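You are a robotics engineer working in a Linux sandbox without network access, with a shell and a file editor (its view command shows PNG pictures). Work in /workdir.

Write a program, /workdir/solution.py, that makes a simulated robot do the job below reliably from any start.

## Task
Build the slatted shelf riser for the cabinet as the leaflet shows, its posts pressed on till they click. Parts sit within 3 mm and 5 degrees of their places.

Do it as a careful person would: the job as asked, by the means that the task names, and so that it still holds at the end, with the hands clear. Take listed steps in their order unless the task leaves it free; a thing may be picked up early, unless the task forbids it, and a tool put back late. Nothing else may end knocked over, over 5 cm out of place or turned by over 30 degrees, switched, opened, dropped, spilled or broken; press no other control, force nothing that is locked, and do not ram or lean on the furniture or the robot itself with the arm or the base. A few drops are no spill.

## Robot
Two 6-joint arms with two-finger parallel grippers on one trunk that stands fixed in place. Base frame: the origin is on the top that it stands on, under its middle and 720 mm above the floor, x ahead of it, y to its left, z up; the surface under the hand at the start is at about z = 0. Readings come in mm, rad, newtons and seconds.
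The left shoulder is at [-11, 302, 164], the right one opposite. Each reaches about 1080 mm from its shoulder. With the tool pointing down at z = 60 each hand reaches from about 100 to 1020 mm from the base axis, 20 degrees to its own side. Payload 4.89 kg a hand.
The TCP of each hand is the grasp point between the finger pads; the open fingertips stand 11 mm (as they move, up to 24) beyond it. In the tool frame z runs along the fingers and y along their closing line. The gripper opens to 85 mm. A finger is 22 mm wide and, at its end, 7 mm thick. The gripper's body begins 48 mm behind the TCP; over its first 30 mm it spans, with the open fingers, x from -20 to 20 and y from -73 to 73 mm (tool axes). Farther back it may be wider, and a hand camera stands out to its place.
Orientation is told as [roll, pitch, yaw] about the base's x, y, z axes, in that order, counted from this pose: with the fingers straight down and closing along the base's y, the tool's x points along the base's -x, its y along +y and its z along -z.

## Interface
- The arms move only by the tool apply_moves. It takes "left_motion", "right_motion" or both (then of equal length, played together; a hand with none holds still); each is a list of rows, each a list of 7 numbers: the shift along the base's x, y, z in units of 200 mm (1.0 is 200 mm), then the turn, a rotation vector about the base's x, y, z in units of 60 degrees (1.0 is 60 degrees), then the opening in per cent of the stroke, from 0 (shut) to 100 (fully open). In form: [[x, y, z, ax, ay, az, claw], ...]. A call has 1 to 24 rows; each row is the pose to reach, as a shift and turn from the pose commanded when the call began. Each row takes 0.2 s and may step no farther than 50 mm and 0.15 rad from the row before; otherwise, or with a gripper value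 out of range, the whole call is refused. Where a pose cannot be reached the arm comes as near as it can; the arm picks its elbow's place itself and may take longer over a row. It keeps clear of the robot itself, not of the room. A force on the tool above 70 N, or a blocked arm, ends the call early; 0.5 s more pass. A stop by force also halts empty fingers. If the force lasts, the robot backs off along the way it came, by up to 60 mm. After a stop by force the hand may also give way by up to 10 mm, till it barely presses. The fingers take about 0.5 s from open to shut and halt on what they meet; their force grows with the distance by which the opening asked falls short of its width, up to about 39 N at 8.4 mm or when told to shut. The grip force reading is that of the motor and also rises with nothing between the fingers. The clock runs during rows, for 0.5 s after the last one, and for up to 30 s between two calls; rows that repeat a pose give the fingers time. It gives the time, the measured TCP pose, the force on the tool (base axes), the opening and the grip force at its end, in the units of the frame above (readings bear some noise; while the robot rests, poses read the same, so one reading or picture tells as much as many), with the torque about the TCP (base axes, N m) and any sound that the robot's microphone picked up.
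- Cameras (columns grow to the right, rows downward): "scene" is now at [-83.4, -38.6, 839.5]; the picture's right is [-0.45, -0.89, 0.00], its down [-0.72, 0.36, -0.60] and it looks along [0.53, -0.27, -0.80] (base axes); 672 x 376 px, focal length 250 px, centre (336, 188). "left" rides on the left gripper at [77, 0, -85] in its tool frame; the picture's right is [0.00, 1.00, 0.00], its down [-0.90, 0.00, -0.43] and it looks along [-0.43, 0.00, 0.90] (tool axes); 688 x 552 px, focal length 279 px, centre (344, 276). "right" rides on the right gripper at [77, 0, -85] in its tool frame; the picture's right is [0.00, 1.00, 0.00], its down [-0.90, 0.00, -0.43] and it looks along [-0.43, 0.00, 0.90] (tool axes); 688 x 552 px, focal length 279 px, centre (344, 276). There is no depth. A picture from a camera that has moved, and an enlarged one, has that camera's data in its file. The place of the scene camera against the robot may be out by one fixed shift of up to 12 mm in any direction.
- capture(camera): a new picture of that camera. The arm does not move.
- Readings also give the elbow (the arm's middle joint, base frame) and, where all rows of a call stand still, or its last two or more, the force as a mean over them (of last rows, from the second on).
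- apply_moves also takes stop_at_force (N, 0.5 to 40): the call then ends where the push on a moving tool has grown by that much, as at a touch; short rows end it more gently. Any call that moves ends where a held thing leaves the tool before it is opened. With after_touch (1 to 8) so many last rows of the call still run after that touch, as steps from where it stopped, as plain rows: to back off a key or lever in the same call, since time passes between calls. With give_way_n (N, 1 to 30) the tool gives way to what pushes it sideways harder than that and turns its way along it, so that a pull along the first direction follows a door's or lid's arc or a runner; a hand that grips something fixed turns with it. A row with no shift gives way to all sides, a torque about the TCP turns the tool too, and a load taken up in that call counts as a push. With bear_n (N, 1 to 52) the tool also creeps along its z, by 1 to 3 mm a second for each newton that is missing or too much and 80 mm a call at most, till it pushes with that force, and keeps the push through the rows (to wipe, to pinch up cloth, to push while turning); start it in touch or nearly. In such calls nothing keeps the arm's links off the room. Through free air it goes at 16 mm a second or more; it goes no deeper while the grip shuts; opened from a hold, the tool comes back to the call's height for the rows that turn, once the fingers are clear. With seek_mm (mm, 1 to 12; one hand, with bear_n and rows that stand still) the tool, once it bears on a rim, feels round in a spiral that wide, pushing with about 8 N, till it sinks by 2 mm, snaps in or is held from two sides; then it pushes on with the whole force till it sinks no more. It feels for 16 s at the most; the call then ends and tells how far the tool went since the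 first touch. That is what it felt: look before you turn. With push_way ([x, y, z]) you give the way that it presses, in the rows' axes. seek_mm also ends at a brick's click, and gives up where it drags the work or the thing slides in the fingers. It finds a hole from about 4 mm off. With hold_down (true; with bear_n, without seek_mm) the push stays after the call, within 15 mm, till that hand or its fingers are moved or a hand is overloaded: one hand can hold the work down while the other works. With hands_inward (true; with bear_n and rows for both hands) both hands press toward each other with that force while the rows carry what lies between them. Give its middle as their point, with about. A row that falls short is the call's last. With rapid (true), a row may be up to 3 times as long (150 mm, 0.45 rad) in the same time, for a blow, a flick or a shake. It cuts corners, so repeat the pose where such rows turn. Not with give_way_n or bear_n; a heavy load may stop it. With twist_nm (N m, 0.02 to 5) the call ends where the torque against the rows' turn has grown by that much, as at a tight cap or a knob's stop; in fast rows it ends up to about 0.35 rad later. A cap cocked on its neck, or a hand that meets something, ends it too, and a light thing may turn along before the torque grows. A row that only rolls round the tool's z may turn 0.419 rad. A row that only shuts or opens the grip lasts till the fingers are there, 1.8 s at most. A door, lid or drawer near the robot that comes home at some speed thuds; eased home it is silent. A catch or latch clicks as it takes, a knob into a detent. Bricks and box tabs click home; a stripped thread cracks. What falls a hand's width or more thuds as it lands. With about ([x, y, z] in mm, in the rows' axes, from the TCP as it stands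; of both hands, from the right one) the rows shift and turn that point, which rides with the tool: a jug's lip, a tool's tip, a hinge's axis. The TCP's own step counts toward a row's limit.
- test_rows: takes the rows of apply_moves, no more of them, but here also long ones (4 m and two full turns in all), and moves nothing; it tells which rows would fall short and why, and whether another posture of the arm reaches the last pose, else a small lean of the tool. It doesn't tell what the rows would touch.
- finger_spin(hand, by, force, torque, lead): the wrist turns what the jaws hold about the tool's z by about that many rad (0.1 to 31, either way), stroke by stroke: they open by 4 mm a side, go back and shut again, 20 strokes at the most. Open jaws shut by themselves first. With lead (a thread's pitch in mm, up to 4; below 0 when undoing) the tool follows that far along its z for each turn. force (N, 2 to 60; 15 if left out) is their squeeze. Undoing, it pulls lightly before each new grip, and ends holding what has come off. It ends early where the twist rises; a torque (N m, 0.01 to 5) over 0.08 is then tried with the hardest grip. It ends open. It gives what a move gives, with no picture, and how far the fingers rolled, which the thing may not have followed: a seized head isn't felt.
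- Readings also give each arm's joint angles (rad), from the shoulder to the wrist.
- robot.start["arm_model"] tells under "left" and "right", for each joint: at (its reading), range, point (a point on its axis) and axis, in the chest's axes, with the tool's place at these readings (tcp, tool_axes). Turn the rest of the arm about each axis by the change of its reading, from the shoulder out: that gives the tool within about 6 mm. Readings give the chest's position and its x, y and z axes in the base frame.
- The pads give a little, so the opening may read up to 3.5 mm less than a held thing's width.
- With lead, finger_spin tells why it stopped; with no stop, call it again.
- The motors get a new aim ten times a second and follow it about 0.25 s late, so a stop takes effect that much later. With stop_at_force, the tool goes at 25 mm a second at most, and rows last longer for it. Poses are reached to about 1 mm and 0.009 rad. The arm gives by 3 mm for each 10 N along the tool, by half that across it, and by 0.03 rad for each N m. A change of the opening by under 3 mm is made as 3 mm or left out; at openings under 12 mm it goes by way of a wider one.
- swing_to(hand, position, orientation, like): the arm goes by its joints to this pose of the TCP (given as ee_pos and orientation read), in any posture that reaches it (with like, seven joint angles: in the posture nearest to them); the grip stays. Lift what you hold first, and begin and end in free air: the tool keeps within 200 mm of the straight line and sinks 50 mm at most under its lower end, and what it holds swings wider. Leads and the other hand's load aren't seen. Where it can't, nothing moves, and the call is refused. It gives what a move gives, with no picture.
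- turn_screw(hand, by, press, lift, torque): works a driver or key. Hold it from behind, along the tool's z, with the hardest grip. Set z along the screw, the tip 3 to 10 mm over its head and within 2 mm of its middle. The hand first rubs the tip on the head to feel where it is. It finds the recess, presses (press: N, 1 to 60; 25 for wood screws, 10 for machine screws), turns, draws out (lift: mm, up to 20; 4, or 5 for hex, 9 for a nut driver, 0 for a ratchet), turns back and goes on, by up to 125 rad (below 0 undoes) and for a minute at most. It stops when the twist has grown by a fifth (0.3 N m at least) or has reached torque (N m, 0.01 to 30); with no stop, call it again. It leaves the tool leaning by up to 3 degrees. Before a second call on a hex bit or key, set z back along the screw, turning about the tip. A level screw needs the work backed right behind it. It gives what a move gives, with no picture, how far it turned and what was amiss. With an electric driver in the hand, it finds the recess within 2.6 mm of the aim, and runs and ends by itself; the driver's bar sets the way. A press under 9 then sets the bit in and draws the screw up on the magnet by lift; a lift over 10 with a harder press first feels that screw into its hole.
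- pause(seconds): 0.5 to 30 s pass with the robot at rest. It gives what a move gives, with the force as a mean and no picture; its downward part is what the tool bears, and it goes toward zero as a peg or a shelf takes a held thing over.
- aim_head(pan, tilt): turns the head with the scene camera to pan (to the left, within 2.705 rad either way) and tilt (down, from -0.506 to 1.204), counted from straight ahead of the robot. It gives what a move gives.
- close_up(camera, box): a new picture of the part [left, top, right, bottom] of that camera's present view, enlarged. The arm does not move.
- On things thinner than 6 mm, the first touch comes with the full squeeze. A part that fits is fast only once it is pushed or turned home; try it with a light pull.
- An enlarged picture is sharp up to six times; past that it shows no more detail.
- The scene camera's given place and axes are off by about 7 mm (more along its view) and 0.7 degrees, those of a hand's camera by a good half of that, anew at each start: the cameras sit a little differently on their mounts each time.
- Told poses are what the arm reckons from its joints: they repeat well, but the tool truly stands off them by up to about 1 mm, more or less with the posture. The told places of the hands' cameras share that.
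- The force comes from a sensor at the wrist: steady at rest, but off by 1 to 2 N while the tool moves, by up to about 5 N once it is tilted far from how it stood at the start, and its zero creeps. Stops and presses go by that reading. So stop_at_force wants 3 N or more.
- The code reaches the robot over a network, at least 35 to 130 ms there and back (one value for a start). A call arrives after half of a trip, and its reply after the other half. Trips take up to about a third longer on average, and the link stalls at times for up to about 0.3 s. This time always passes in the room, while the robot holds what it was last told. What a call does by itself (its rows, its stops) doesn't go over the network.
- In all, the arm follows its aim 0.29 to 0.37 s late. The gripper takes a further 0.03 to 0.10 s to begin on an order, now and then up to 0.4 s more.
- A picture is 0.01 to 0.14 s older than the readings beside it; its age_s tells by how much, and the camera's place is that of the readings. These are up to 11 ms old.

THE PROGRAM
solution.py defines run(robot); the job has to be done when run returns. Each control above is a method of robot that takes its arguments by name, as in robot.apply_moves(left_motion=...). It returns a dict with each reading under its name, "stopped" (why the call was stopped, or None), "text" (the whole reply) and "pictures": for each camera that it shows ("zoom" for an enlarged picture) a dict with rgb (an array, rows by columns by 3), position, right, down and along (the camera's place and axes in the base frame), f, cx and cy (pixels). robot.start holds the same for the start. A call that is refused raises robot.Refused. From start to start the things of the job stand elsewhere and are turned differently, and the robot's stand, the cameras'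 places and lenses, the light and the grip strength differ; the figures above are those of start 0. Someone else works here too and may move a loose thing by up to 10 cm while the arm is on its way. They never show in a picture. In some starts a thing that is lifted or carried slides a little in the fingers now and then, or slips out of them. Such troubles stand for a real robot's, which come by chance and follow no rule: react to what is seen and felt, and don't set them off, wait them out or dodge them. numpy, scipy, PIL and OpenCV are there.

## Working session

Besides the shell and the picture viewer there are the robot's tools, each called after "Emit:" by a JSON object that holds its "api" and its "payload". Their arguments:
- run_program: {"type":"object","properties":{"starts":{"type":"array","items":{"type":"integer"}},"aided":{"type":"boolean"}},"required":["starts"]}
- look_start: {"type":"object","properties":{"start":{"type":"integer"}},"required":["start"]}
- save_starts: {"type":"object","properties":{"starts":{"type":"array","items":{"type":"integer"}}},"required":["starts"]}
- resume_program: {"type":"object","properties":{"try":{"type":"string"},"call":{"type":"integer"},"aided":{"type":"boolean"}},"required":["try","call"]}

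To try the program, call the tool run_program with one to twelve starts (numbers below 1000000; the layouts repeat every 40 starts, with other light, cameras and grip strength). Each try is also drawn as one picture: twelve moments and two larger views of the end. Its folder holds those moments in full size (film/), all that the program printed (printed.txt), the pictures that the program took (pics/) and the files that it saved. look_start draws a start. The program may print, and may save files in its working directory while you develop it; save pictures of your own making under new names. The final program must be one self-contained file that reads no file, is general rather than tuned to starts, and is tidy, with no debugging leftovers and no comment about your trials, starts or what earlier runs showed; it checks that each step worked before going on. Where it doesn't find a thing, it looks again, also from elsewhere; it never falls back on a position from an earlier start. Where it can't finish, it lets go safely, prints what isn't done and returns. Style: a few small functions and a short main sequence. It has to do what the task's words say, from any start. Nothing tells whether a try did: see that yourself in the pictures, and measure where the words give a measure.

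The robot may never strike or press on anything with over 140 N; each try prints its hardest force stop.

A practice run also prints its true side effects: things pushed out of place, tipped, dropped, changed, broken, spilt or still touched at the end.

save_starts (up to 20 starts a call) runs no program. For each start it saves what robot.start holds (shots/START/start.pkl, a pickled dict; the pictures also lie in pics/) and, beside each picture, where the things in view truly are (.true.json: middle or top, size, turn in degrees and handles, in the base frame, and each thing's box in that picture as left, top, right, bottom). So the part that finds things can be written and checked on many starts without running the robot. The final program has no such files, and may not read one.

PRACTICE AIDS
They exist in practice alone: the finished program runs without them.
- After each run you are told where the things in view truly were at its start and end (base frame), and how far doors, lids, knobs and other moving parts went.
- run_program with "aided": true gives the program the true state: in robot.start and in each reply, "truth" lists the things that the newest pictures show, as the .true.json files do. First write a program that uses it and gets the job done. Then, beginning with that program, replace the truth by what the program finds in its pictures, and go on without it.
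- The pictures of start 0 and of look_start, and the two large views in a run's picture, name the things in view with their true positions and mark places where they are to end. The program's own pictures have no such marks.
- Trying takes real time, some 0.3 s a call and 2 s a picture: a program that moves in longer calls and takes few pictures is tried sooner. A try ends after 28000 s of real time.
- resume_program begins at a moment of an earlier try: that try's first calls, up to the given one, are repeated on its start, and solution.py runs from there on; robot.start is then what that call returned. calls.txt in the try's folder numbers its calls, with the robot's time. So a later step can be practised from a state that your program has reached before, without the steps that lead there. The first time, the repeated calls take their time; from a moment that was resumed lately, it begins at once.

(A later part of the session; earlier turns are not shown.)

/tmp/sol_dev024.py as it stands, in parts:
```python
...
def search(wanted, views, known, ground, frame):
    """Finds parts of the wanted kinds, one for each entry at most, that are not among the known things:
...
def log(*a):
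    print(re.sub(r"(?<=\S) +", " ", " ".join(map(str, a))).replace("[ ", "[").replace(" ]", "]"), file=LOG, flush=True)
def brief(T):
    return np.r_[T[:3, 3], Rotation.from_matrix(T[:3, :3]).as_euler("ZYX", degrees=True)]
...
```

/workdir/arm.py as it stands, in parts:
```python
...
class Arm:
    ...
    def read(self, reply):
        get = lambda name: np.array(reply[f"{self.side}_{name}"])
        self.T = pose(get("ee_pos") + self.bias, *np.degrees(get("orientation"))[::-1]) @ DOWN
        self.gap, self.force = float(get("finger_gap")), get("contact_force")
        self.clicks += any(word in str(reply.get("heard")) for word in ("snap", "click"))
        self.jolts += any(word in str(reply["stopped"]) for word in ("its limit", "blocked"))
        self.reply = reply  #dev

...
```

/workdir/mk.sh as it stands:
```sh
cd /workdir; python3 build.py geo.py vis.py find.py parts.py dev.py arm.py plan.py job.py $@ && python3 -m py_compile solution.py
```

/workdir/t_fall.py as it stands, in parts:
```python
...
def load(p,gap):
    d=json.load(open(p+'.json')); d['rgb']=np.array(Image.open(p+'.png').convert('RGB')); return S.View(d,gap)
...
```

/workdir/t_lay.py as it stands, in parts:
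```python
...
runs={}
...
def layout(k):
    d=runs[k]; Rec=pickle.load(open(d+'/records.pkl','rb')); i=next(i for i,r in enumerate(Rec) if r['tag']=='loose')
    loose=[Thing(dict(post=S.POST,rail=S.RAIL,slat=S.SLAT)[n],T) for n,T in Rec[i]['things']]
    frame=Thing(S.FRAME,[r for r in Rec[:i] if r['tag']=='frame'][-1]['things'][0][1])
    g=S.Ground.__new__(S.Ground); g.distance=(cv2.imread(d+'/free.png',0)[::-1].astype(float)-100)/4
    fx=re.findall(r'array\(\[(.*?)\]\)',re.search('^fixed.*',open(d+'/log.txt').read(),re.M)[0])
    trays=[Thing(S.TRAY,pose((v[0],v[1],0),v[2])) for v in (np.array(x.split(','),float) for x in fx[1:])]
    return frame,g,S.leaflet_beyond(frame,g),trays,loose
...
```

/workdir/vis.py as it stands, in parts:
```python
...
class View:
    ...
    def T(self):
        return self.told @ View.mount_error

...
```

```bash
cd /workdir && cat job.py; cat dev.py
```

```text
from plan import *

# ---------------------------------------------------------------- keeping track of the bench

SURVEY = [(340, -850), (340, -640), (340, -430), (340, -200)]
WIDER_SURVEY = [(200, -900), (460, -760), (460, -450), (440, -150), (300, 20), (200, -60)]
NUDGES = [(0, 0, 0), (0, 0, 0), (1.6, 0, 0), (-1.6, 0, 0), (0, 1.6, 0), (0, -1.6, 0), (0, 0, 1.4), (0, 0, -1.4)]
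MOUNT_GUESSES = [(0, 0, -16), (0, 0, 14)] + [(a * 5, b * 5, along) for a in ENDS for b in ENDS for along in (-12, 6)]
SURE, PLAUSIBLE = 0.5, 0.3  # shares of a thing's edges that the pictures must show


class Bench:
    """What is known of the things on the bench, and the looks that keep it up to date."""

    def __init__(self, arm):
        self.arm, self.frame, self.leaflet, self.ground = arm, None, None, None
        self.trays, self.loose, self.built, self.failed_picks = [], [], [], []

    def things(self, without=None):
        return [thing for thing in (self.frame, self.leaflet, *self.trays, *self.loose) if thing is not without]

    def parts(self, kind):
        return [part for part in self.loose if part.shape is kind]

    def awkwardness(self, part):
        """Low for a part that is near, upright and on top, and that the hand has not yet missed."""
        missed = sum(part.distances([pick[:3, 3]])[0] < 25 for pick in self.failed_picks)
        return self.arm.radius(part.place) - 500 * part.T[2, 2] - 10 * part.place[2] + 100 * missed

    def open_seats(self, kind):
        """The seats still to fill: far ones first, and last the ones that the arm's shoulder passes."""
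        seats = [seat for seat in SEATS if seat.shape is kind and seat not in self.built]
        return sorted(seats, key=lambda seat: apply(self.frame.T, seat.place) @ (-1, 0.3, 0))

    def set_built(self, seats):
        self.built, self.frame.shape, self.arm.obstacle = seats, frame_with(seats), self.frame

    def views_from(self, poses, at=None):
        views = []
        for T in poses:
            with suppress(OutOfReach):
                self.arm.travel(T)
                views.append(self.arm.look(at))
        if not views:
            raise Failed("there is no place to look from")
        return views

    def overview(self, spots):
        spots = sorted(spots, key=lambda spot: spot[1], reverse=bool(self.arm.T[1, 3] > -520))
        return self.views_from([pose((x, y, 320), pitch=8) @ DOWN for x, y in spots])

    def views_over(self, place, stances=((0, -50), (0, 50)), enlarged=False):
        """Pictures from above a place, each with its turn of the hand and its shift to the side."""
        spot = place + (25, 0, 0) - self.arm.base
        x, y, _ = self.arm.base + spot * max(1, 270 / norm(spot[:2]))
        poses = [pose((x, y + side, max(place[2] + 180, TRAVEL_HEIGHT)), yaw) @ DOWN for yaw, side in stances]
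        poses.sort(key=lambda T: round(norm(T[:3, 3] - self.arm.T[:3, 3])))
        return self.views_from(poses, place if enlarged else None)

    def find_frame(self, views):
        """Fits the frame, with what is built on it, to the views.
        Till the bench is mapped, the camera's error on its mount is fitted with it, from several first guesses."""
        errors = [View.mount_error] + ([] if self.ground else [pose(offset) for offset in MOUNT_GUESSES])
        best, found, best_error = PLAUSIBLE, None, errors[0]
        for T in frame_guesses(views, self.frame):
            for error in errors:
                frame, View.mount_error = Thing(frame_with(self.built), level(T)), error
                share = fit(frame, views, LEVEL, self.loose, (8, 8, 5, 3, 1.5, 1), calibrate=not self.ground)
                log("frame", round(share, 2), brief(frame.T), "" if self.ground else to_twist(View.mount_error))  #dev
                record("frame", [frame], views)  #dev
                if share > best:
                    best, found, best_error = share + 0.01, frame, View.mount_error
            View.mount_error = best_error
            if best > SURE:
                break
        if not found:
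            raise Failed("the frame is not in sight")
        self.frame = self.arm.obstacle = found

    def measure(self, part, views):
        """The part as the views show it, a fallen post with its cap at either end; None, and forgotten, if it is gone."""
        self.loose.remove(part)
        guesses = [part.T] + [part.T @ END_FOR_END] * int(part.shape is POST and part.T[2, 2] < 0.99)
        part = recognise(part.shape, guesses, views, self.things())
        self.loose += [part] if part else []
        if part and len(views) < 4:  #dev
            log("measured", part.shape.name, brief(part.T).round(), part.T[:3, 2].round(1), part.note)  #dev
            record("measured", [part], views)  #dev
        return part

    def find_parts(self, views):
        """Measures the known parts again and looks for those that are not accounted for."""
        for part in list(self.loose):
            self.measure(part, views)
        wanted = [kind for kind in (POST, RAIL, SLAT) for _ in range(len(self.open_seats(kind)) - len(self.parts(kind)))]
        self.loose += search(wanted, views, self.things(), self.ground, self.frame)
        log("loose", *[f"{p.shape.name}{brief(p.T).round().astype(int).tolist()}{p.note}".replace(" ", "") for p in self.loose])  #dev
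        record("loose", self.loose, views)  #dev

    def calibrate(self, views):
        """Finds how the camera sits on the hand, from more views of the frame with the hand turned three ways."""
        place = self.frame.place.copy()
        turned = self.views_over(place, ((90, 0), (0, 0), (-90, 0)))
        self.find_frame(turned)
        if norm(self.frame.place - place) > 18:
            raise Failed("the frame has moved")
        self.find_frame(views + turned)
        log("mount", to_twist(View.mount_error))  #dev
        return turned

    def survey(self, spots=SURVEY):
        """Looks the whole bench over."""
        self.arm.opening = 85
        views = self.overview(spots)
        try:
            self.find_frame(views)
        except Failed:
            views += self.overview(WIDER_SURVEY)
            self.find_frame(views)
        views += [] if self.ground else self.calibrate(views)
        self.ground = Ground(views, apply(self.frame.T, SIGNS * (126, 101, 0)))
        self.leaflet = self.leaflet or leaflet_beyond(self.frame, self.ground)
        self.trays = [Thing(TRAY, level(T)) for T in match_pattern(views, TRAY_PATTERN, 2)]
        log("fixed", [brief(t.T)[[0, 1, 3]].round() for t in [self.leaflet] + self.trays], self.leaflet.shape.half)  #dev
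        self.find_parts(views)


def level(T):
    return pose((*T[:2, 3], 0), heading(T[:3, 0]))


def frame_guesses(views, last):
    """Where the frame was, where all views together show its bars, and where each by itself does."""
    if last:
        yield last.T
    for some, count in [(views, 2)] + [([view, view], 1) for view in views]:
        for T in match_pattern(some, FRAME_PATTERN, count):
            yield max((T @ turn for turn in HALVES), key=lambda guess: guess[:3, 0] @ (last.T if last else T)[:3, 0])


# ---------------------------------------------------------------- getting ready


def park(arm):
    arm.go(raised(arm.T, 350 - arm.T[2, 3]), pose(arm.base + (360, -120, 350)) @ DOWN)


def slide_frame(bench, poses):
    """Takes the frame by a corner and leads it through the tool's poses, as long as it goes lightly."""
    arm, frame = bench.arm, bench.frame
    arm.opening = 32
    arm.travel(poses[0] @ BACK_OFF)
    if fit(Thing(frame.shape, frame.T), [arm.look()], (1, 1, 1, 0.1, 0.1, 0.3), bench.loose, (3, 1.5)) < PLAUSIBLE:
        raise Failed("the frame has moved")
    if not arm.move(poses[0], step=10, stop_at_force=6):
        raise Failed("something is in the fingers' way to the frame")
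    arm.set_fingers(0)
    if not 12 < arm.gap < 22:
        raise Failed("the fingers did not shut on the frame")
    for T in steps(poses, 10)[1:]:
        if not arm.move(T, step=4) or norm(arm.force[:2]) > 15:
            break
    frame.T = arm.T @ inv(poses[0]) @ frame.T
    arm.set_fingers(32)
    bench.find_frame(bench.views_over(frame.place))


def make_room(bench):
    """Slides the frame out of the sweep of the arm's shoulder."""
    for _ in range(14):
        goal = next_slide(bench.arm, bench.frame, bench.ground)
        poses = goal is not None and plan_slide(bench.arm, bench.frame, goal, bench.things(without=bench.frame))
        if not poses:
            break
        slide_frame(bench, poses)
    if bench.arm.radius(apply(bench.frame.T, [seat.place for seat in SEATS])).min() < 150:
        raise Failed("the frame lies too near the arm to build on")


# ---------------------------------------------------------------- putting one part in its place


def choose(bench, seat):
    """A loose part with the plan to move it to the seat or, if it is a fallen post, to a rest.
    A part that lies askew is first measured from close by."""
    arm, kind = bench.arm, seat.shape
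    for spots in (None, SURVEY, SURVEY + WIDER_SURVEY):
        if spots:
            bench.survey(spots)
        for part in sorted(bench.parts(kind), key=bench.awkwardness):
            if kind is RAIL or bench.failed_picks or part.T[2, 2] < 0.99:
                part = bench.measure(part, bench.views_over(part.place, enlarged=kind is POST))
            fallen = part and kind is POST and part.T[2, 2] < 0.9
            places = [shifted(T, bench.frame.place) for T in RESTS] if fallen else [bench.frame.T @ seat.T]
            plan = part and plan_transfer(arm, part, places, bench.things(without=part), bench.failed_picks)
            if plan:
                return part, *plan
    raise Failed(f"there is no {kind.name} that the hand can take")


def take(bench, part, grip):
    """Grips the part and lifts it."""
    arm, name, pick = bench.arm, part.shape.name, part.T @ grip.come
    arm.opening = grip.opening
    arm.travel(pick @ BACK_OFF)
    bench.failed_picks.append(pick)
    axes = inv(part.T) @ pose(pick[:3, 3], heading(pick[:3, 1]) - 90)
    before = part.T  #dev
    views = [arm.look()]
    share = fit(part, views, (3, 3, 0.2, 0.5, 0.2, 3), bench.things(without=part), (5, 3, 1.5, 1), pivot=axes)
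    log("take", round(share, 2), part.shares, to_twist(inv(before) @ part.T))  #dev
    record("take", [part], views)  #dev
    if share < PLAUSIBLE:
        raise Failed(f"the {name} is no longer where it was")
    pick = part.T @ grip.come
    arm.move(pick @ pose((0, 0, -45)), pick, step=8, stop_at_force=6)
    if norm(arm.T[:3, 3] - pick[:3, 3]) > 6:
        raise Failed(f"something is in the hand's way to the {name}")
    arm.set_fingers(0)
    if not arm.holds(part.shape):
        raise Failed(f"the fingers did not shut on the {name}")
    bench.loose.remove(part)
    arm.held = Held(part, grip.hold @ pose((inv(pick) @ arm.T)[:3, 3] * (1, 0, 1)))
    arm.go(raised(arm.T, 20), step=8)


def measure_in_hand(bench, views):
    """Finds out how the held part sits between the pads: about as it was gripped, or else slid or swung."""
    arm, held, best, grip = bench.arm, bench.arm.held, PLAUSIBLE, None
    sway, slid = held.kind.sway, (4, 0.4, 6, 0.3, 10, 0.3)
    guesses = [(0, (0.2 + sway / 4, 0.4, 0.4 + sway / 4, 0.3, sway, 0.3), (1.5 + sway, 2, 1))]
    guesses += [(swing, slid, (4, 3, 2, 1.5, 1, 1)) for swing in (0, 7, -7)] + [(0, slid, (12, 8, 5, 3, 1.5, 1))]
    for swing, spread, reaches in guesses:
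        part = held.at(arm.T @ pose(pitch=swing))
        share = fit(part, views, spread, [bench.frame], reaches, pivot=held.grip)
        if share > best:  #dev
            log("in hand", round(share, 2), part.shares, to_twist(inv(arm.T) @ part.T @ held.grip), swing, reaches[0])  #dev
            record("hand", [part], views)  #dev
        if share > best:
            best, grip = share + 0.07, inv(part.T) @ arm.T
    if not arm.holds(held.kind) or grip is None:
        raise Failed(f"the {held.kind.name} is not in the hand as it should be")
    held.grip = grip


def look_at_seat(bench, seat):
    """Measures the held part and the frame under it in the same pictures."""
    arm, kind = bench.arm, bench.arm.held.kind
    nearest = min(apply(bench.frame.T @ seat, kind.ends), key=lambda end: norm(end - (arm.T @ View.mount)[:3, 3]))
    views = [arm.look(), arm.look(nearest + (0, 0, kind.stroke + 8))]
    measure_in_hand(bench, views)
    frame = Thing(bench.frame.shape, level(bench.frame.T))
    share = fit(frame, views, (3, 3, 0.3, 0.03, 0.03, 0.5), [arm.held.at(arm.T), *bench.loose], (5, 3, 1.5, 1))
    log("frame near", round(share, 2), to_twist(frame.T @ inv(bench.frame.T))[3:], (frame.T @ seat - bench.frame.T @ seat)[:3, 3], frame.T[2, 3].round(2))  #dev
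    record("near", [frame], views)  #dev
    if share < PLAUSIBLE:
        raise Failed("the frame has moved")
    bench.frame = frame


def line_up(arm, goal):
    for _ in range(6):
        arm.go(goal @ arm.held.grip, step=15)
        if off_seat(arm.held.at(arm.T), goal)[0] < 0.75:
            break
    log("lined up", _, np.round(off_seat(arm.held.at(arm.T), goal), 2))  #dev


def let_go(bench):
    """Sets a held part down, at its home if it can, frees the fingers and lifts the hand."""
    arm, held = bench.arm, bench.arm.held
    if held and arm.holds(held.kind):
        with suppress(Failed):
            arm.travel(raised(held.home @ held.grip, 35))
            measure_in_hand(bench, [arm.look()])
            line_up(arm, raised(held.home, 20))
    if held and arm.holds(held.kind):
        arm.move(raised(arm.T, -held.at(arm.T).lowest - 3), step=4, stop_at_force=5)
    arm.held = None
    arm.set_fingers(arm.opening or min(arm.gap + 10, 85))
    arm.move(arm.T @ BACK_OFF, aloft(arm.T @ BACK_OFF, None), step=20)


def fetch(bench, seat):
    """Takes a part for the seat and gives the pose that it is to have there. One that lies badly is put down and gripped anew."""
    for _ in range(4):
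        part, grip, target = choose(bench, seat)
        take(bench, part, grip)
        if sits_on(Thing(seat.shape, target), bench.frame.T @ seat.T):
            return target
        bench.arm.held.home = target
        let_go(bench)
        bench.loose.append(Thing(seat.shape, target))
    raise Failed(f"no grip on the {seat.shape.name} lets it reach its seat")


def press(arm, limit, tare):
    """Pushes straight down, harder step by step, till it clicks or the force passes the limit; then eases off."""
    clicks = arm.clicks
    for _ in range(12):
        if arm.clicks > clicks or arm.force[2] - tare > limit or not arm.move(raised(arm.T, -3), step=1.5):
            break
    arm.move(raised(arm.T, 0.33 * max(arm.force[2] - tare, 0)), step=4)


def insert(bench, seat):
    """Puts the held part on its seat, which is given in the frame's axes, and lets go of it."""
    arm, held, kind, clicks = bench.arm, bench.arm.held, bench.arm.held.kind, bench.arm.clicks
    miss = lambda: off_seat(held.at(arm.T), bench.frame.T @ seat)
    hover = lambda: raised(bench.frame.T @ seat @ held.grip, kind.stroke + 16)
    arm.travel(hover())
    for x, y, yaw in NUDGES:
        look_at_seat(bench, seat)
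        line_up(arm, bench.frame.T @ seat @ pose((x, y, kind.stroke + 4), yaw))
        tare = arm.force[2]
        arm.move(raised(arm.T, -miss()[1] - 3), step=3, stop_at_force=6)
        log("lowered", np.round(miss(), 2))  #dev
        if miss()[1] < kind.stroke - 1.5:
            press(arm, 26 if kind is POST else 6, tare)
            log("pressed", arm.clicks, np.round(miss(), 2))  #dev
            if arm.clicks == clicks:
                look_at_seat(bench, seat)
                log("seen", np.round(miss(), 2))  #dev
            if arm.clicks > clicks or max(np.abs(miss())) < 4:
                arm.set_fingers(kind.width + 8)
                arm.held = None
                return arm.go(arm.T @ BACK_OFF, step=20)
        arm.go(raised(arm.T, max(kind.stroke + 12 - miss()[1], 12)), hover(), step=8)
    raise Failed(f"the {kind.name} does not go onto its seat")


def press_home(bench, seat):
    """Presses on a post's cap with the shut fingertips, which can push harder than the pads can hold."""
    arm, top = bench.arm, apply(bench.frame.T, seat.place + (0, 0, 50))
    poses = [pose(top + (0, 0, 30), pitch=lean) @ DOWN @ pose((0, 0, -tip_reach(0))) for lean in (0, 10, 20)]
    arm.opening = 0
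    arm.travel(next((T for T in poses if arm.reaches([T, raised(T, -35)])), poses[-1]))
    tare = arm.force[2]
    if not arm.move(raised(arm.T, -36), step=4, stop_at_force=6):
        press(arm, 52, tare)
    arm.go(raised(arm.T, 40))


def fill(bench, seat):
    """Gets a part onto the seat, unless one is there already, and a post pressed on till it clicks."""
    arm, clicks = bench.arm, bench.arm.clicks
    there = [part for part in bench.parts(seat.shape) if sits_on(part, bench.frame.T @ seat.T)]
    if there:
        bench.loose.remove(there[0])
    else:
        target = fetch(bench, seat)
        clicks = arm.clicks
        insert(bench, inv(bench.frame.T) @ target)
    bench.set_built(bench.built + [seat])
    bench.failed_picks.clear()
    for _ in range(2):
        if seat.shape is POST and arm.clicks == clicks:
            press_home(bench, seat)
    if seat.shape is POST and arm.clicks == clicks:
        print("No click was heard from one post, though it was pressed as hard as is safe.")


def check(bench):
    """Looks the work over; a seat whose part does not sit right counts as open again."""
    bench.arm.opening = 85
    newest = bench.built[-1]
    views = bench.views_over(bench.frame.place + (0, 0, newest.place[2]))
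    bench.find_frame(views)
    for seat in [seat for seat in bench.built if seat.shape is newest.shape]:
        rest = [other for other in bench.built if other is not seat]
        part = Thing(seat.shape, bench.frame.T @ seat.T)
        share = fit(part, views, (2, 2, 2, 1, 2, 2), [Thing(frame_with(rest), bench.frame.T)], (5, 3, 1.5, 1))
        log("check", round(share, 2), part.shares, np.round(off_seat(part, bench.frame.T @ seat.T), 1), to_twist(inv(bench.frame.T @ seat.T) @ part.T).round(1))  #dev
        record("check", [part], views)  #dev
        if share < PLAUSIBLE or not sits_on(part, bench.frame.T @ seat.T):
            bench.set_built(rest)


def build(bench, kind):
    """One step of the leaflet: fills all seats of this kind, and begins anew from a fresh look where that fails."""
    for attempt in range(8):
        try:
            if attempt or not bench.ground:
                bench.survey()
            if kind is POST:
                make_room(bench)
            for seat in bench.open_seats(kind):
                log("=====", seat.shape.name, apply(bench.frame.T, seat.place))  #dev
                fill(bench, seat)
            check(bench)
            if not bench.open_seats(kind):
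                return
        except Failed as trouble:
            print(f"Looking again: {trouble}.")
            log("FAILED", trouble)  #dev
            let_go(bench)
        if bench.arm.jolts > 1:
            break
    raise Failed(f"the {kind.name}s could not all be put on")


def run(robot):
    bench = Bench(Arm(robot, "right"))
    try:
        bench.arm.learn_camera()
        park(Arm(robot, "left"))
        for kind in (POST, RAIL, SLAT):
            build(bench, kind)
        print("The riser is built.")
    except (Failed, robot.Refused) as trouble:
        let_go(bench)
        left = [seat.shape.name for seat in SEATS if seat not in bench.built]
        print(f"Not finished: {trouble}. Still to put on: {', '.join(left)}.")
import pickle, json, re, time, warnings
warnings.filterwarnings('ignore', 'Gimbal')
T00 = time.time()
cv2.setNumThreads(1)
np.set_printoptions(precision=2, suppress=True, linewidth=200)
LOG = open("log.txt", "w")
def log(*a):
    print(re.sub(r"(?<=\S) +", " ", " ".join(map(str, a))).replace("[ ", "[").replace(" ]", "]"), file=LOG, flush=True)
def brief(T):
    return np.r_[T[:3, 3], Rotation.from_matrix(T[:3, :3]).as_euler("ZYX", degrees=True)]
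def log_move(arm, poses, options):
    r = arm.reply
    extra = {k: v for k, v in r.items() if not k.startswith(("left_", "right_", "chest", "head", "text", "pictures", "time_s", "truth", "right joints", "left joints")) and v}
    T = poses[-1]
    extra = {k[:30]: str(v)[:110] for k, v in extra.items() if not k.startswith("stopped in")}
    if "changed by as much" in str(extra.get("stopped")): extra["stopped"] = "touch"
    log(f"  {arm.side[0]} t={r['time_s']}/{time.time()-T00:.0f} to", brief(T @ DOWN).round(1), "e", np.r_[arm.T[:3, 3] - T[:3, 3], to_twist(arm.T @ inv(T))[3:]].round(1), "F", arm.force, "gap", arm.gap, options or "", extra or "")
def record(tag, things, views):
    RECORDS.append(dict(tag=tag, things=[(getattr(t.shape, "name", len(t.shape.boxes)), t.T.copy()) for t in things], cal=View.mount_error.copy(),
                        views=[(v.told[:3, 3].copy(), v.f, v.gap) for v in views]))
    pickle.dump(RECORDS, open("records.pkl", "wb"))
RECORDS = []
```

```bash
cd /workdir && cat t_sl.py && ls runs | tail -30 && cat t_lay.py | head -60
```

```text
from t_lay import *
def slide(k,lag,rng,verbose):
    frame,g,leaf,trays,loose=layout(k)
    arm=S.Arm(R(),'right'); arm.obstacle=frame; arm.T=pose((340,-430,320))@S.DOWN
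    arm.reaches=lambda path: not arm.brushes(path) and all(arm.posture(T)[1]>(175 if T[2,3]<100 else 150) for T in path)
    outline = np.array([(x, y, 0) for x in np.linspace(-120, 120, 13) for y in np.linspace(-95, 95, 11) if abs(x) == 120 or abs(y) == 95])
    out=[]
    for n in range(14):
        goal=S.next_slide(arm,frame,g)
        poses=goal is not None and S.plan_slide(arm,frame,goal,[leaf,*trays,*loose])
        if not poses: out.append('done' if goal is None else 'NOCORNER'); break
        Ts=[T@inv(poses[0])@frame.T for T in S.steps(poses,5)]
        m=min(g.margin(apply(T,outline)).min() for T in Ts); f=min(arm.radius(apply(T,[(x,y,0) for x,y in S.CORNERS])).min()-108 for T in Ts)
        frame.T=S.shifted(Ts[-1]@pose(yaw=rng.normal()*lag/3),[*rng.normal(size=2)*lag*(n<2),0])
        out.append(f"{S.brief(frame.T)[[0,1,3]].round().astype(int)}m{m:.0f}f{f:.0f}d{np.linalg.norm(poses[-1][:3,3]-poses[0][:3,3]):.0f}")
    P=apply(frame.T,[(x,y,0) for x,y in S.CORNERS])
    return f"{k} r{np.sort(arm.radius(P))[:2].round()} "+' '.join(out)
for k in [int(a) for a in sys.argv[2:]] or sorted(runs):
    print(slide(k,float(sys.argv[1]),np.random.default_rng(k),False),flush=True)
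022_start78
023_start64
023_start67
023_start70
023_start73
024_start104
024_start105
024_start107
024_start110
024_start113
024_start117
024_start119
024_start136
024_start82
024_start87
024_start93
024_start98
025_start104
029_start104
029_start127
029_start138
029_start51
029_start54
029_start55
029_start58
029_start62
029_start66
029_start68
029_start76
029_start77
import os; os.chdir('/tmp'); import sys; sys.path.insert(0,'/workdir')
import solution as S, pickle, numpy as np, time, glob, re, cv2
from solution import pose, Thing, apply, inv
S.LOG=open('/dev/null','w')
class R: start=pickle.load(open('/workdir/shots/16/start.pkl','rb'))
runs={}
for d in sorted(glob.glob('/workdir/runs/0*_start*')):
    if int(d.split('/')[-1][:3])>=13 and os.path.exists(d+'/records.pkl') and os.path.exists(d+'/free.png') and 'fixed' in open(d+'/log.txt').read(): runs[int(d.split('start')[-1])%40]=d
def layout(k):
    d=runs[k]; Rec=pickle.load(open(d+'/records.pkl','rb')); i=next(i for i,r in enumerate(Rec) if r['tag']=='loose')
    loose=[Thing(dict(post=S.POST,rail=S.RAIL,slat=S.SLAT)[n],T) for n,T in Rec[i]['things']]
    frame=Thing(S.FRAME,[r for r in Rec[:i] if r['tag']=='frame'][-1]['things'][0][1])
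    g=S.Ground.__new__(S.Ground); g.distance=(cv2.imread(d+'/free.png',0)[::-1].astype(float)-100)/4
    fx=re.findall(r'array\(\[(.*?)\]\)',re.search('^fixed.*',open(d+'/log.txt').read(),re.M)[0])
    trays=[Thing(S.TRAY,pose((v[0],v[1],0),v[2])) for v in (np.array(x.split(','),float) for x in fx[1:])]
    return frame,g,S.leaflet_beyond(frame,g),trays,loose
def trial(k,lag,rng,verbose=False):
    frame,g,leaf,trays,loose=layout(k)
    arm=S.Arm(R(),'right'); arm.obstacle=frame; arm.T=pose((340,-430,320))@S.DOWN
    arm.reaches=lambda path: not arm.brushes(path) and all(arm.posture(T)[1]>(150 if T[2,2]<-0.99 else 178) for T in path)
    for n in range(14):
        goal=S.next_slide(arm,frame,g)
        if goal is None: break
        frame.T=S.shifted(goal@pose(yaw=rng.normal()*lag/3),[*rng.normal(size=2)*lag*(n<2),0])
    P=apply(frame.T,[(x,y,0) for x,y in S.CORNERS])-arm.base; r=np.hypot(P[:,0],P[:,1]); o=np.argsort(r)[:2]
    out=[f"{k} n{n} {S.brief(frame.T)[[0,1,3]].round().astype(int)} r{r[o].round().astype(int)} b{np.degrees(np.arctan2(P[o,1],P[o,0])).round().astype(int)}"]
    built=[]
    for kind in (S.POST,S.RAIL,S.SLAT):
        for seat in sorted([s for s in S.SEATS if s.shape is kind],key=lambda seat: apply(frame.T,seat.place)@(-1,0.3,0)):
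            for part in sorted([p for p in loose if p.shape is kind],key=lambda p: arm.radius(p.place)-500*p.T[2,2]-10*p.place[2]):
                things=[frame,leaf,*trays,*[p for p in loose if p is not part]]
                plan=S.plan_transfer(arm,part,[frame.T@seat.T],things,[])
                if plan: break
                out.append(f'{kind.name}:skip')
            else: return ' '.join(out+['NONE'])
            grip,tg=plan; loose.remove(part); built.append(seat)
            m=next(m for m in (3,0.5,-2) if S.has_room(arm,part.T@grip.come,grip.opening,things,m) and S.has_room(arm,tg@grip.hold,kind.width+8,things,m))
            cant=np.linalg.norm(S.to_twist(inv(grip.hold)@grip.come)[3:]); tilt=np.degrees(np.arccos(-(tg@grip.hold)[2,2]))
            if m<3 or cant>1 or tilt>5 or verbose: out.append(f"{kind.name}{len(built)}(m{m} c{cant:.0f} t{tilt:.0f} x{grip.hold[0,3]:.0f})")
            frame.shape=S.frame_with(built); arm.T=S.aloft(tg@grip.hold,None)
    return ' '.join(out)
if __name__=='__main__':
    for k in [int(a) for a in sys.argv[2:]] or sorted(runs):
        t=time.time(); print(trial(k,float(sys.argv[1]),np.random.default_rng(k)),round(time.time()-t),flush=True) if k in runs else None
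```

```bash
cd /workdir && sh mk.sh && cat > t_lf2.py <<'EOF'
from t_lay import *
for k in sorted(runs):
    frame,g,leaf,trays,loose=layout(k)
    d=runs[k]
    old=re.findall(r'array\(\[(.*?)\]\)',re.search('^fixed.*',open(d+'/log.txt').read(),re.M)[0])[0]
    print(k,d.split('/')[-1],'frame',S.brief(frame.T)[[0,1,3]].round(),'leaf',leaf.T[:2,3].round(),'old',old)
EOF
python3 t_lf2.py; ls shots/0 shots/0/pics | head -20; python3 - <<'EOF'
import json,glob
for f in sorted(glob.glob('/workdir/shots/16/pics/*true.json')):
    d=json.load(open(f)); print(f, str(d)[:1500])
EOF
```

```text
0 016_start40 frame [ 291. -450.   90.] leaf [ 488. -409.] old 488., -450., 0.
1 016_start41 frame [ 332. -472.  177.] leaf [ 525. -546.] old 521., -472., 0.
2 024_start82 frame [ 354. -462.  172.] leaf [ 517. -541.] old 517., -541., 0.
3 016_start43 frame [ 337. -455.   91.] leaf [ 512. -438.] old 512., -455., 0.
4 016_start44 frame [ 336. -449.   85.] leaf [ 506. -513.] old 508., -449., 0.
5 018_start45 frame [ 355. -443.   15.] leaf [ 529. -456.] old 529., -443., 0.
6 018_start46 frame [ 291. -451.   90.] leaf [ 480. -422.] old 481., -451., 0.
7 029_start127 frame [ 236. -401.   94.] leaf [ 420. -375.] old 420., -375., 0.
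8 018_start48 frame [ 341. -451.   90.] leaf [ 533. -410.] old 535., -451., 0.
9 018_start49 frame [ 332. -457.   92.] leaf [ 514. -494.] old 514., -457., 0.
10 018_start50 frame [ 339. -449.   90.] leaf [ 491. -465.] old 515., -449., 0.
11 029_start51 frame [ 338. -530.  172.] leaf [ 526. -626.] old 526., -626., 0.
12 018_start52 frame [ 340. -501.   90.] leaf [ 481. -556.] old 520., -501., 0.
13 024_start93 frame [ 291. -450.   90.] leaf [ 462. -482.] old 466., -481., 0.
14 029_start54 frame [ 339. -550.   90.] leaf [ 513. -660.] old 515., -659., 0.
15 029_start55 frame [ 340. -450.   90.] leaf [ 517. -510.] old 517., -510., 0.
16 024_start136 frame [ 337. -497.   87.] leaf [ 523. -518.] old 523., -519., 0.
17 018_start57 frame [ 338. -399.   90.] leaf [ 530. -268.] old 530., -399., 0.
18 029_start58 frame [ 305. -471.    9.] leaf [ 462. -434.] old 462., -434., 0.
19 018_start59 frame [ 349. -446.  164.] leaf [ 533. -407.] old 533., -446., 0.
20 018_start60 frame [ 341. -451.   90.] leaf [ 524. -389.] old 526., -451., 0.
21 019_start21 frame [ 385. -466.    2.] leaf [ 532. -485.] old 532., -466., 0.
22 029_start62 frame [ 330. -445.   88.] leaf [ 516. -468.] old 518., -470., 0.
23 019_start23 frame [ 340. -451.   85.] leaf [ 533. -461.] old 534., -451., 0.
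24 029_start104 frame [ 350. -516.   91.] leaf [ 532. -511.] old 624., -706., 0.
25 024_start105 frame [ 340. -549.   90.] leaf [ 527. -486.] old 527., -486., 0.
26 029_start66 frame [ 331. -451.   97.] leaf [ 523. -435.] old 525., -435., 0.
27 024_start107 frame [ 292. -448.   96.] leaf [ 440. -477.] old 440., -477., 0.
28 029_start68 frame [ 338. -447.   89.] leaf [ 511. -378.] old 511., -378., 0.
29 016_start69 frame [ 331. -454.   91.] leaf [ 511. -534.] old 513., -454., 0.
30 024_start110 frame [ 333. -438.   91.] leaf [ 516. -450.] old 518., -449., 0.
31 021_start31 frame [ 334. -454.   95.] leaf [ 536. -465.] old 536., -465., 0.
32 021_start32 frame [ 336. -455.   90.] leaf [ 520. -419.] old 518., -420., 0.
33 024_start113 frame [ 392. -442.   92.] leaf [ 522. -421.] old 522., -415., 0.
34 016_start74 frame [ 339. -451.   90.] leaf [ 535. -525.] old 535., -451., 0.
35 021_start35 frame [ 341. -452.   90.] leaf [ 528. -418.] old 528., -418., 0.
36 029_start76 frame [ 360. -395.  178.] leaf [ 522. -400.] old 524., -402., 0.
37 029_start77 frame [ 340. -450.   90.] leaf [ 533. -461.] old 533., -461., 0.
39 024_start119 frame [ 284. -407.   83.] leaf [ 463. -335.] old 465., -335., 0.
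shots/0:
pics
start.pkl

shots/0/pics:
000_left.json
000_left.png
000_left.true.json
000_right.json
000_right.png
000_right.true.json
000_scene.json
000_scene.png
000_scene.true.json
/workdir/shots/16/pics/000_left.true.json {'time_s': 0.0, 'things': [{'name': 'riser frame', 'centre': [337.0, -497.0, 19.0], 'size': [240.0, 190.0, 37.0], 'yaw': -93.0, 'tilt': 0, 'foot_top_z': [0.0, 37.0], 'box': [0, 0, 52, 103]}, {'name': 'side rail', 'centre': [327.0, -820.0, 29.0], 'size': [19.0, 190.0, 43.0], 'yaw': -91.0, 'tilt': 0, 'foot_top_z': [7.0, 50.0]}, {'name': 'side rail', 'centre': [362.0, -902.0, 24.0], 'size': [19.0, 190.0, 43.0], 'yaw': -126.0, 'tilt': 55, 'foot_top_z': [-1.0, 48.0]}, {'name': 'slat', 'centre': [328.0, -128.0, 19.0], 'size': [240.0, 22.0, 10.0], 'yaw': -1.0, 'tilt': 0, 'foot_top_z': [14.0, 24.0], 'box': [230, 0, 262, 112]}, {'name': 'slat', 'centre': [327.0, -175.0, 19.0], 'size': [240.0, 22.0, 10.0], 'yaw': -1.0, 'tilt': 0, 'foot_top_z': [14.0, 24.0], 'box': [185, 0, 224, 111]}, {'name': 'slat', 'centre': [325.0, -222.0, 19.0], 'size': [240.0, 22.0, 10.0], 'yaw': -1.0, 'tilt': 0, 'foot_top_z': [14.0, 24.0], 'box': [140, 0, 185, 110]}, {'name': 'slat', 'centre': [324.0, -269.0, 19.0], 'size': [240.0, 22.0, 10.0], 'yaw': -1.0, 'tilt': 0, 'foot_top_z': [14.0, 24.0], 'box': [94, 0, 146, 108]}, {'name': 'slat', 'centre': [323.0, -316.0, 19.0], 'size': [240.0, 22.0, 10.0], 'yaw': -1.0, 'tilt': 0, 'foot_top_z': [14.0, 24.0], 'box': [49, 0, 108, 107]}, {'name': 'corner post', 'centre': [280.0, -694.0, 54.0], 'size': [19.0, 19.0, 100.0], 'yaw': -91.0, 'tilt': 0, 'foot_top_z': [4.0, 104.0]}, {'name': 'corner post', 'centre': [278.0, -754.0, 54.0], 'size': [19.0, 19.0, 100.0], 'yaw': -91.0,
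/workdir/shots/16/pics/000_right.true.json {'time_s': 0.0, 'things': [{'name': 'riser frame', 'centre': [337.0, -497.0, 19.0], 'size': [240.0, 190.0, 37.0], 'yaw': -93.0, 'tilt': 0, 'foot_top_z': [0.0, 37.0], 'box': [151, 4, 436, 235]}, {'name': 'side rail', 'centre': [327.0, -820.0, 29.0], 'size': [19.0, 190.0, 43.0], 'yaw': -91.0, 'tilt': 0, 'foot_top_z': [7.0, 50.0], 'box': [0, 164, 33, 226]}, {'name': 'side rail', 'centre': [362.0, -902.0, 24.0], 'size': [19.0, 190.0, 43.0], 'yaw': -126.0, 'tilt': 55, 'foot_top_z': [-1.0, 48.0]}, {'name': 'slat', 'centre': [328.0, -128.0, 19.0], 'size': [240.0, 22.0, 10.0], 'yaw': -1.0, 'tilt': 0, 'foot_top_z': [14.0, 24.0], 'box': [604, 42, 688, 241]}, {'name': 'slat', 'centre': [327.0, -175.0, 19.0], 'size': [240.0, 22.0, 10.0], 'yaw': -1.0, 'tilt': 0, 'foot_top_z': [14.0, 24.0], 'box': [565, 0, 686, 240]}, {'name': 'slat', 'centre': [325.0, -222.0, 19.0], 'size': [240.0, 22.0, 10.0], 'yaw': -1.0, 'tilt': 0, 'foot_top_z': [14.0, 24.0], 'box': [526, 0, 631, 239]}, {'name': 'slat', 'centre': [324.0, -269.0, 19.0], 'size': [240.0, 22.0, 10.0], 'yaw': -1.0, 'tilt': 0, 'foot_top_z': [14.0, 24.0], 'box': [487, 0, 575, 239]}, {'name': 'slat', 'centre': [323.0, -316.0, 19.0], 'size': [240.0, 22.0, 10.0], 'yaw': -1.0, 'tilt': 0, 'foot_top_z': [14.0, 24.0], 'box': [447, 0, 520, 238]}, {'name': 'corner post', 'centre': [280.0, -694.0, 54.0], 'size': [19.0, 19.0, 100.0], 'yaw': -91.0, 'tilt': 0, 'foot_top_z': [4.0, 104.0], 'box': [0, 28, 110, 86]}, {'name': 'corner post', 'centre': [278.0, 
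/workdir/shots/16/pics/000_scene.true.json {'time_s': 0.0, 'things': [{'name': 'riser frame', 'centre': [337.0, -497.0, 19.0], 'size': [240.0, 190.0, 37.0], 'yaw': -93.0, 'tilt': 0, 'foot_top_z': [0.0, 37.0], 'box': [326, 146, 379, 205]}, {'name': 'side rail', 'centre': [327.0, -820.0, 29.0], 'size': [19.0, 190.0, 43.0], 'yaw': -91.0, 'tilt': 0, 'foot_top_z': [7.0, 50.0], 'box': [405, 125, 436, 152]}, {'name': 'side rail', 'centre': [362.0, -902.0, 24.0], 'size': [19.0, 190.0, 43.0], 'yaw': -126.0, 'tilt': 55, 'foot_top_z': [-1.0, 48.0], 'box': [415, 114, 432, 144]}, {'name': 'slat', 'centre': [328.0, -128.0, 19.0], 'size': [240.0, 22.0, 10.0], 'yaw': -1.0, 'tilt': 0, 'foot_top_z': [14.0, 24.0], 'box': [269, 201, 307, 254]}, {'name': 'slat', 'centre': [327.0, -175.0, 19.0], 'size': [240.0, 22.0, 10.0], 'yaw': -1.0, 'tilt': 0, 'foot_top_z': [14.0, 24.0], 'box': [279, 195, 318, 246]}, {'name': 'slat', 'centre': [325.0, -222.0, 19.0], 'size': [240.0, 22.0, 10.0], 'yaw': -1.0, 'tilt': 0, 'foot_top_z': [14.0, 24.0], 'box': [290, 189, 329, 239]}, {'name': 'slat', 'centre': [324.0, -269.0, 19.0], 'size': [240.0, 22.0, 10.0], 'yaw': -1.0, 'tilt': 0, 'foot_top_z': [14.0, 24.0], 'box': [300, 183, 340, 231]}, {'name': 'slat', 'centre': [323.0, -316.0, 19.0], 'size': [240.0, 22.0, 10.0], 'yaw': -1.0, 'tilt': 0, 'foot_top_z': [14.0, 24.0], 'box': [310, 178, 339, 215]}, {'name': 'corner post', 'centre': [280.0, -694.0, 54.0], 'size': [19.0, 19.0, 100.0], 'yaw': -91.0, 'tilt': 0, 'foot_top_z': [4.0, 104.0], 'box': [404, 144, 413, 15
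```

```bash
cd /workdir && python3 - <<'EOF'
import cv2, numpy as np
ims=[cv2.imread(f'runs/{r}/free.png') for r in ('018_start50','018_start52','024_start113','024_start107')]
cv2.imwrite('/tmp/o.png',np.hstack(ims))
EOF
ls runs/018_start50/pics | head
```

```text
000_left.json
000_left.png
000_right.json
000_right.png
000_scene.json
000_scene.png
005_right.json
005_right.png
008_right.json
008_right.png
```

View /tmp/o.png

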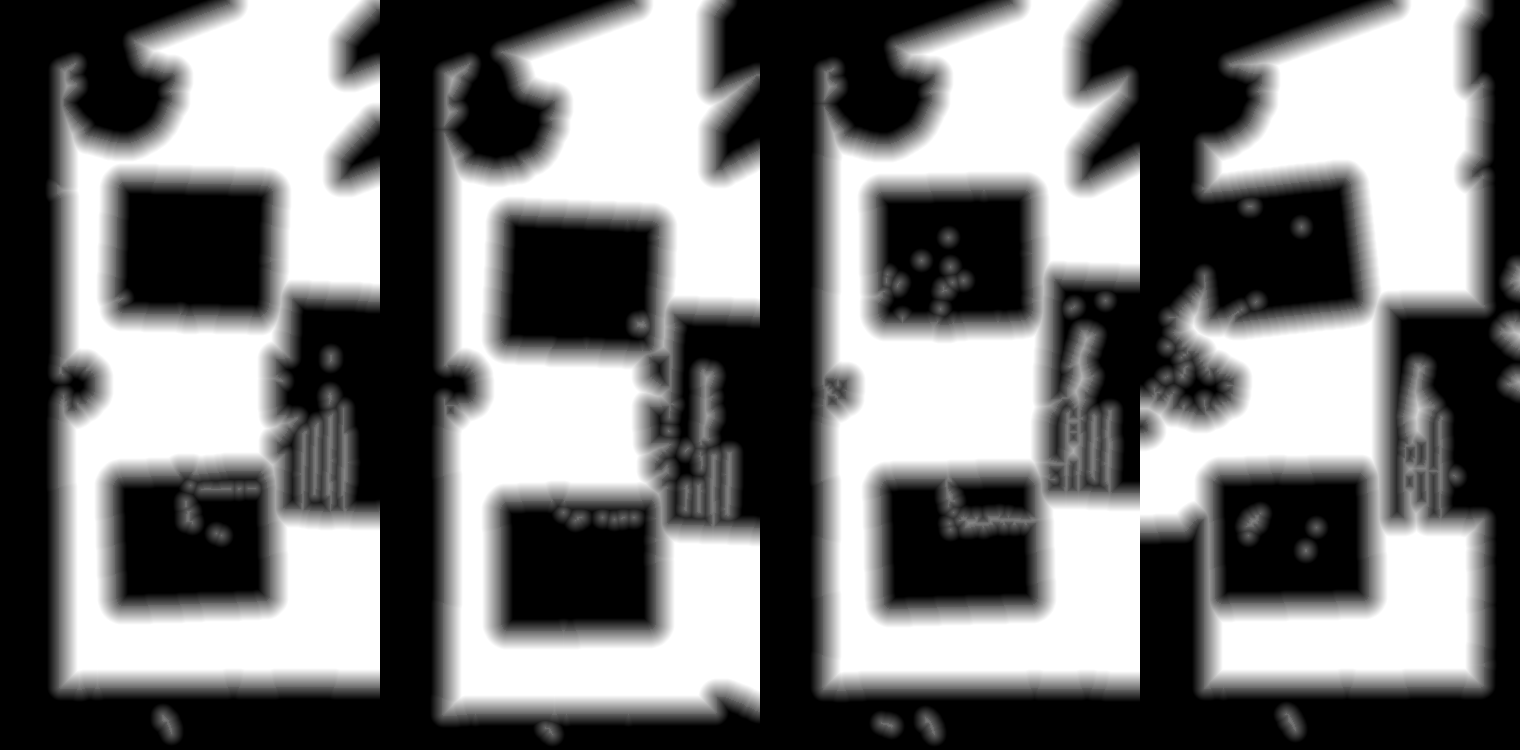

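```bash
cd /workdir && mkdir -p old/v30 && cp geo.py vis.py find.py parts.py arm.py plan.py job.py old/v30/ && sh mk.sh && df -h /workdir | tail -1
```

```text
/dev/vda        252G  6.4G   75G   8% /
```

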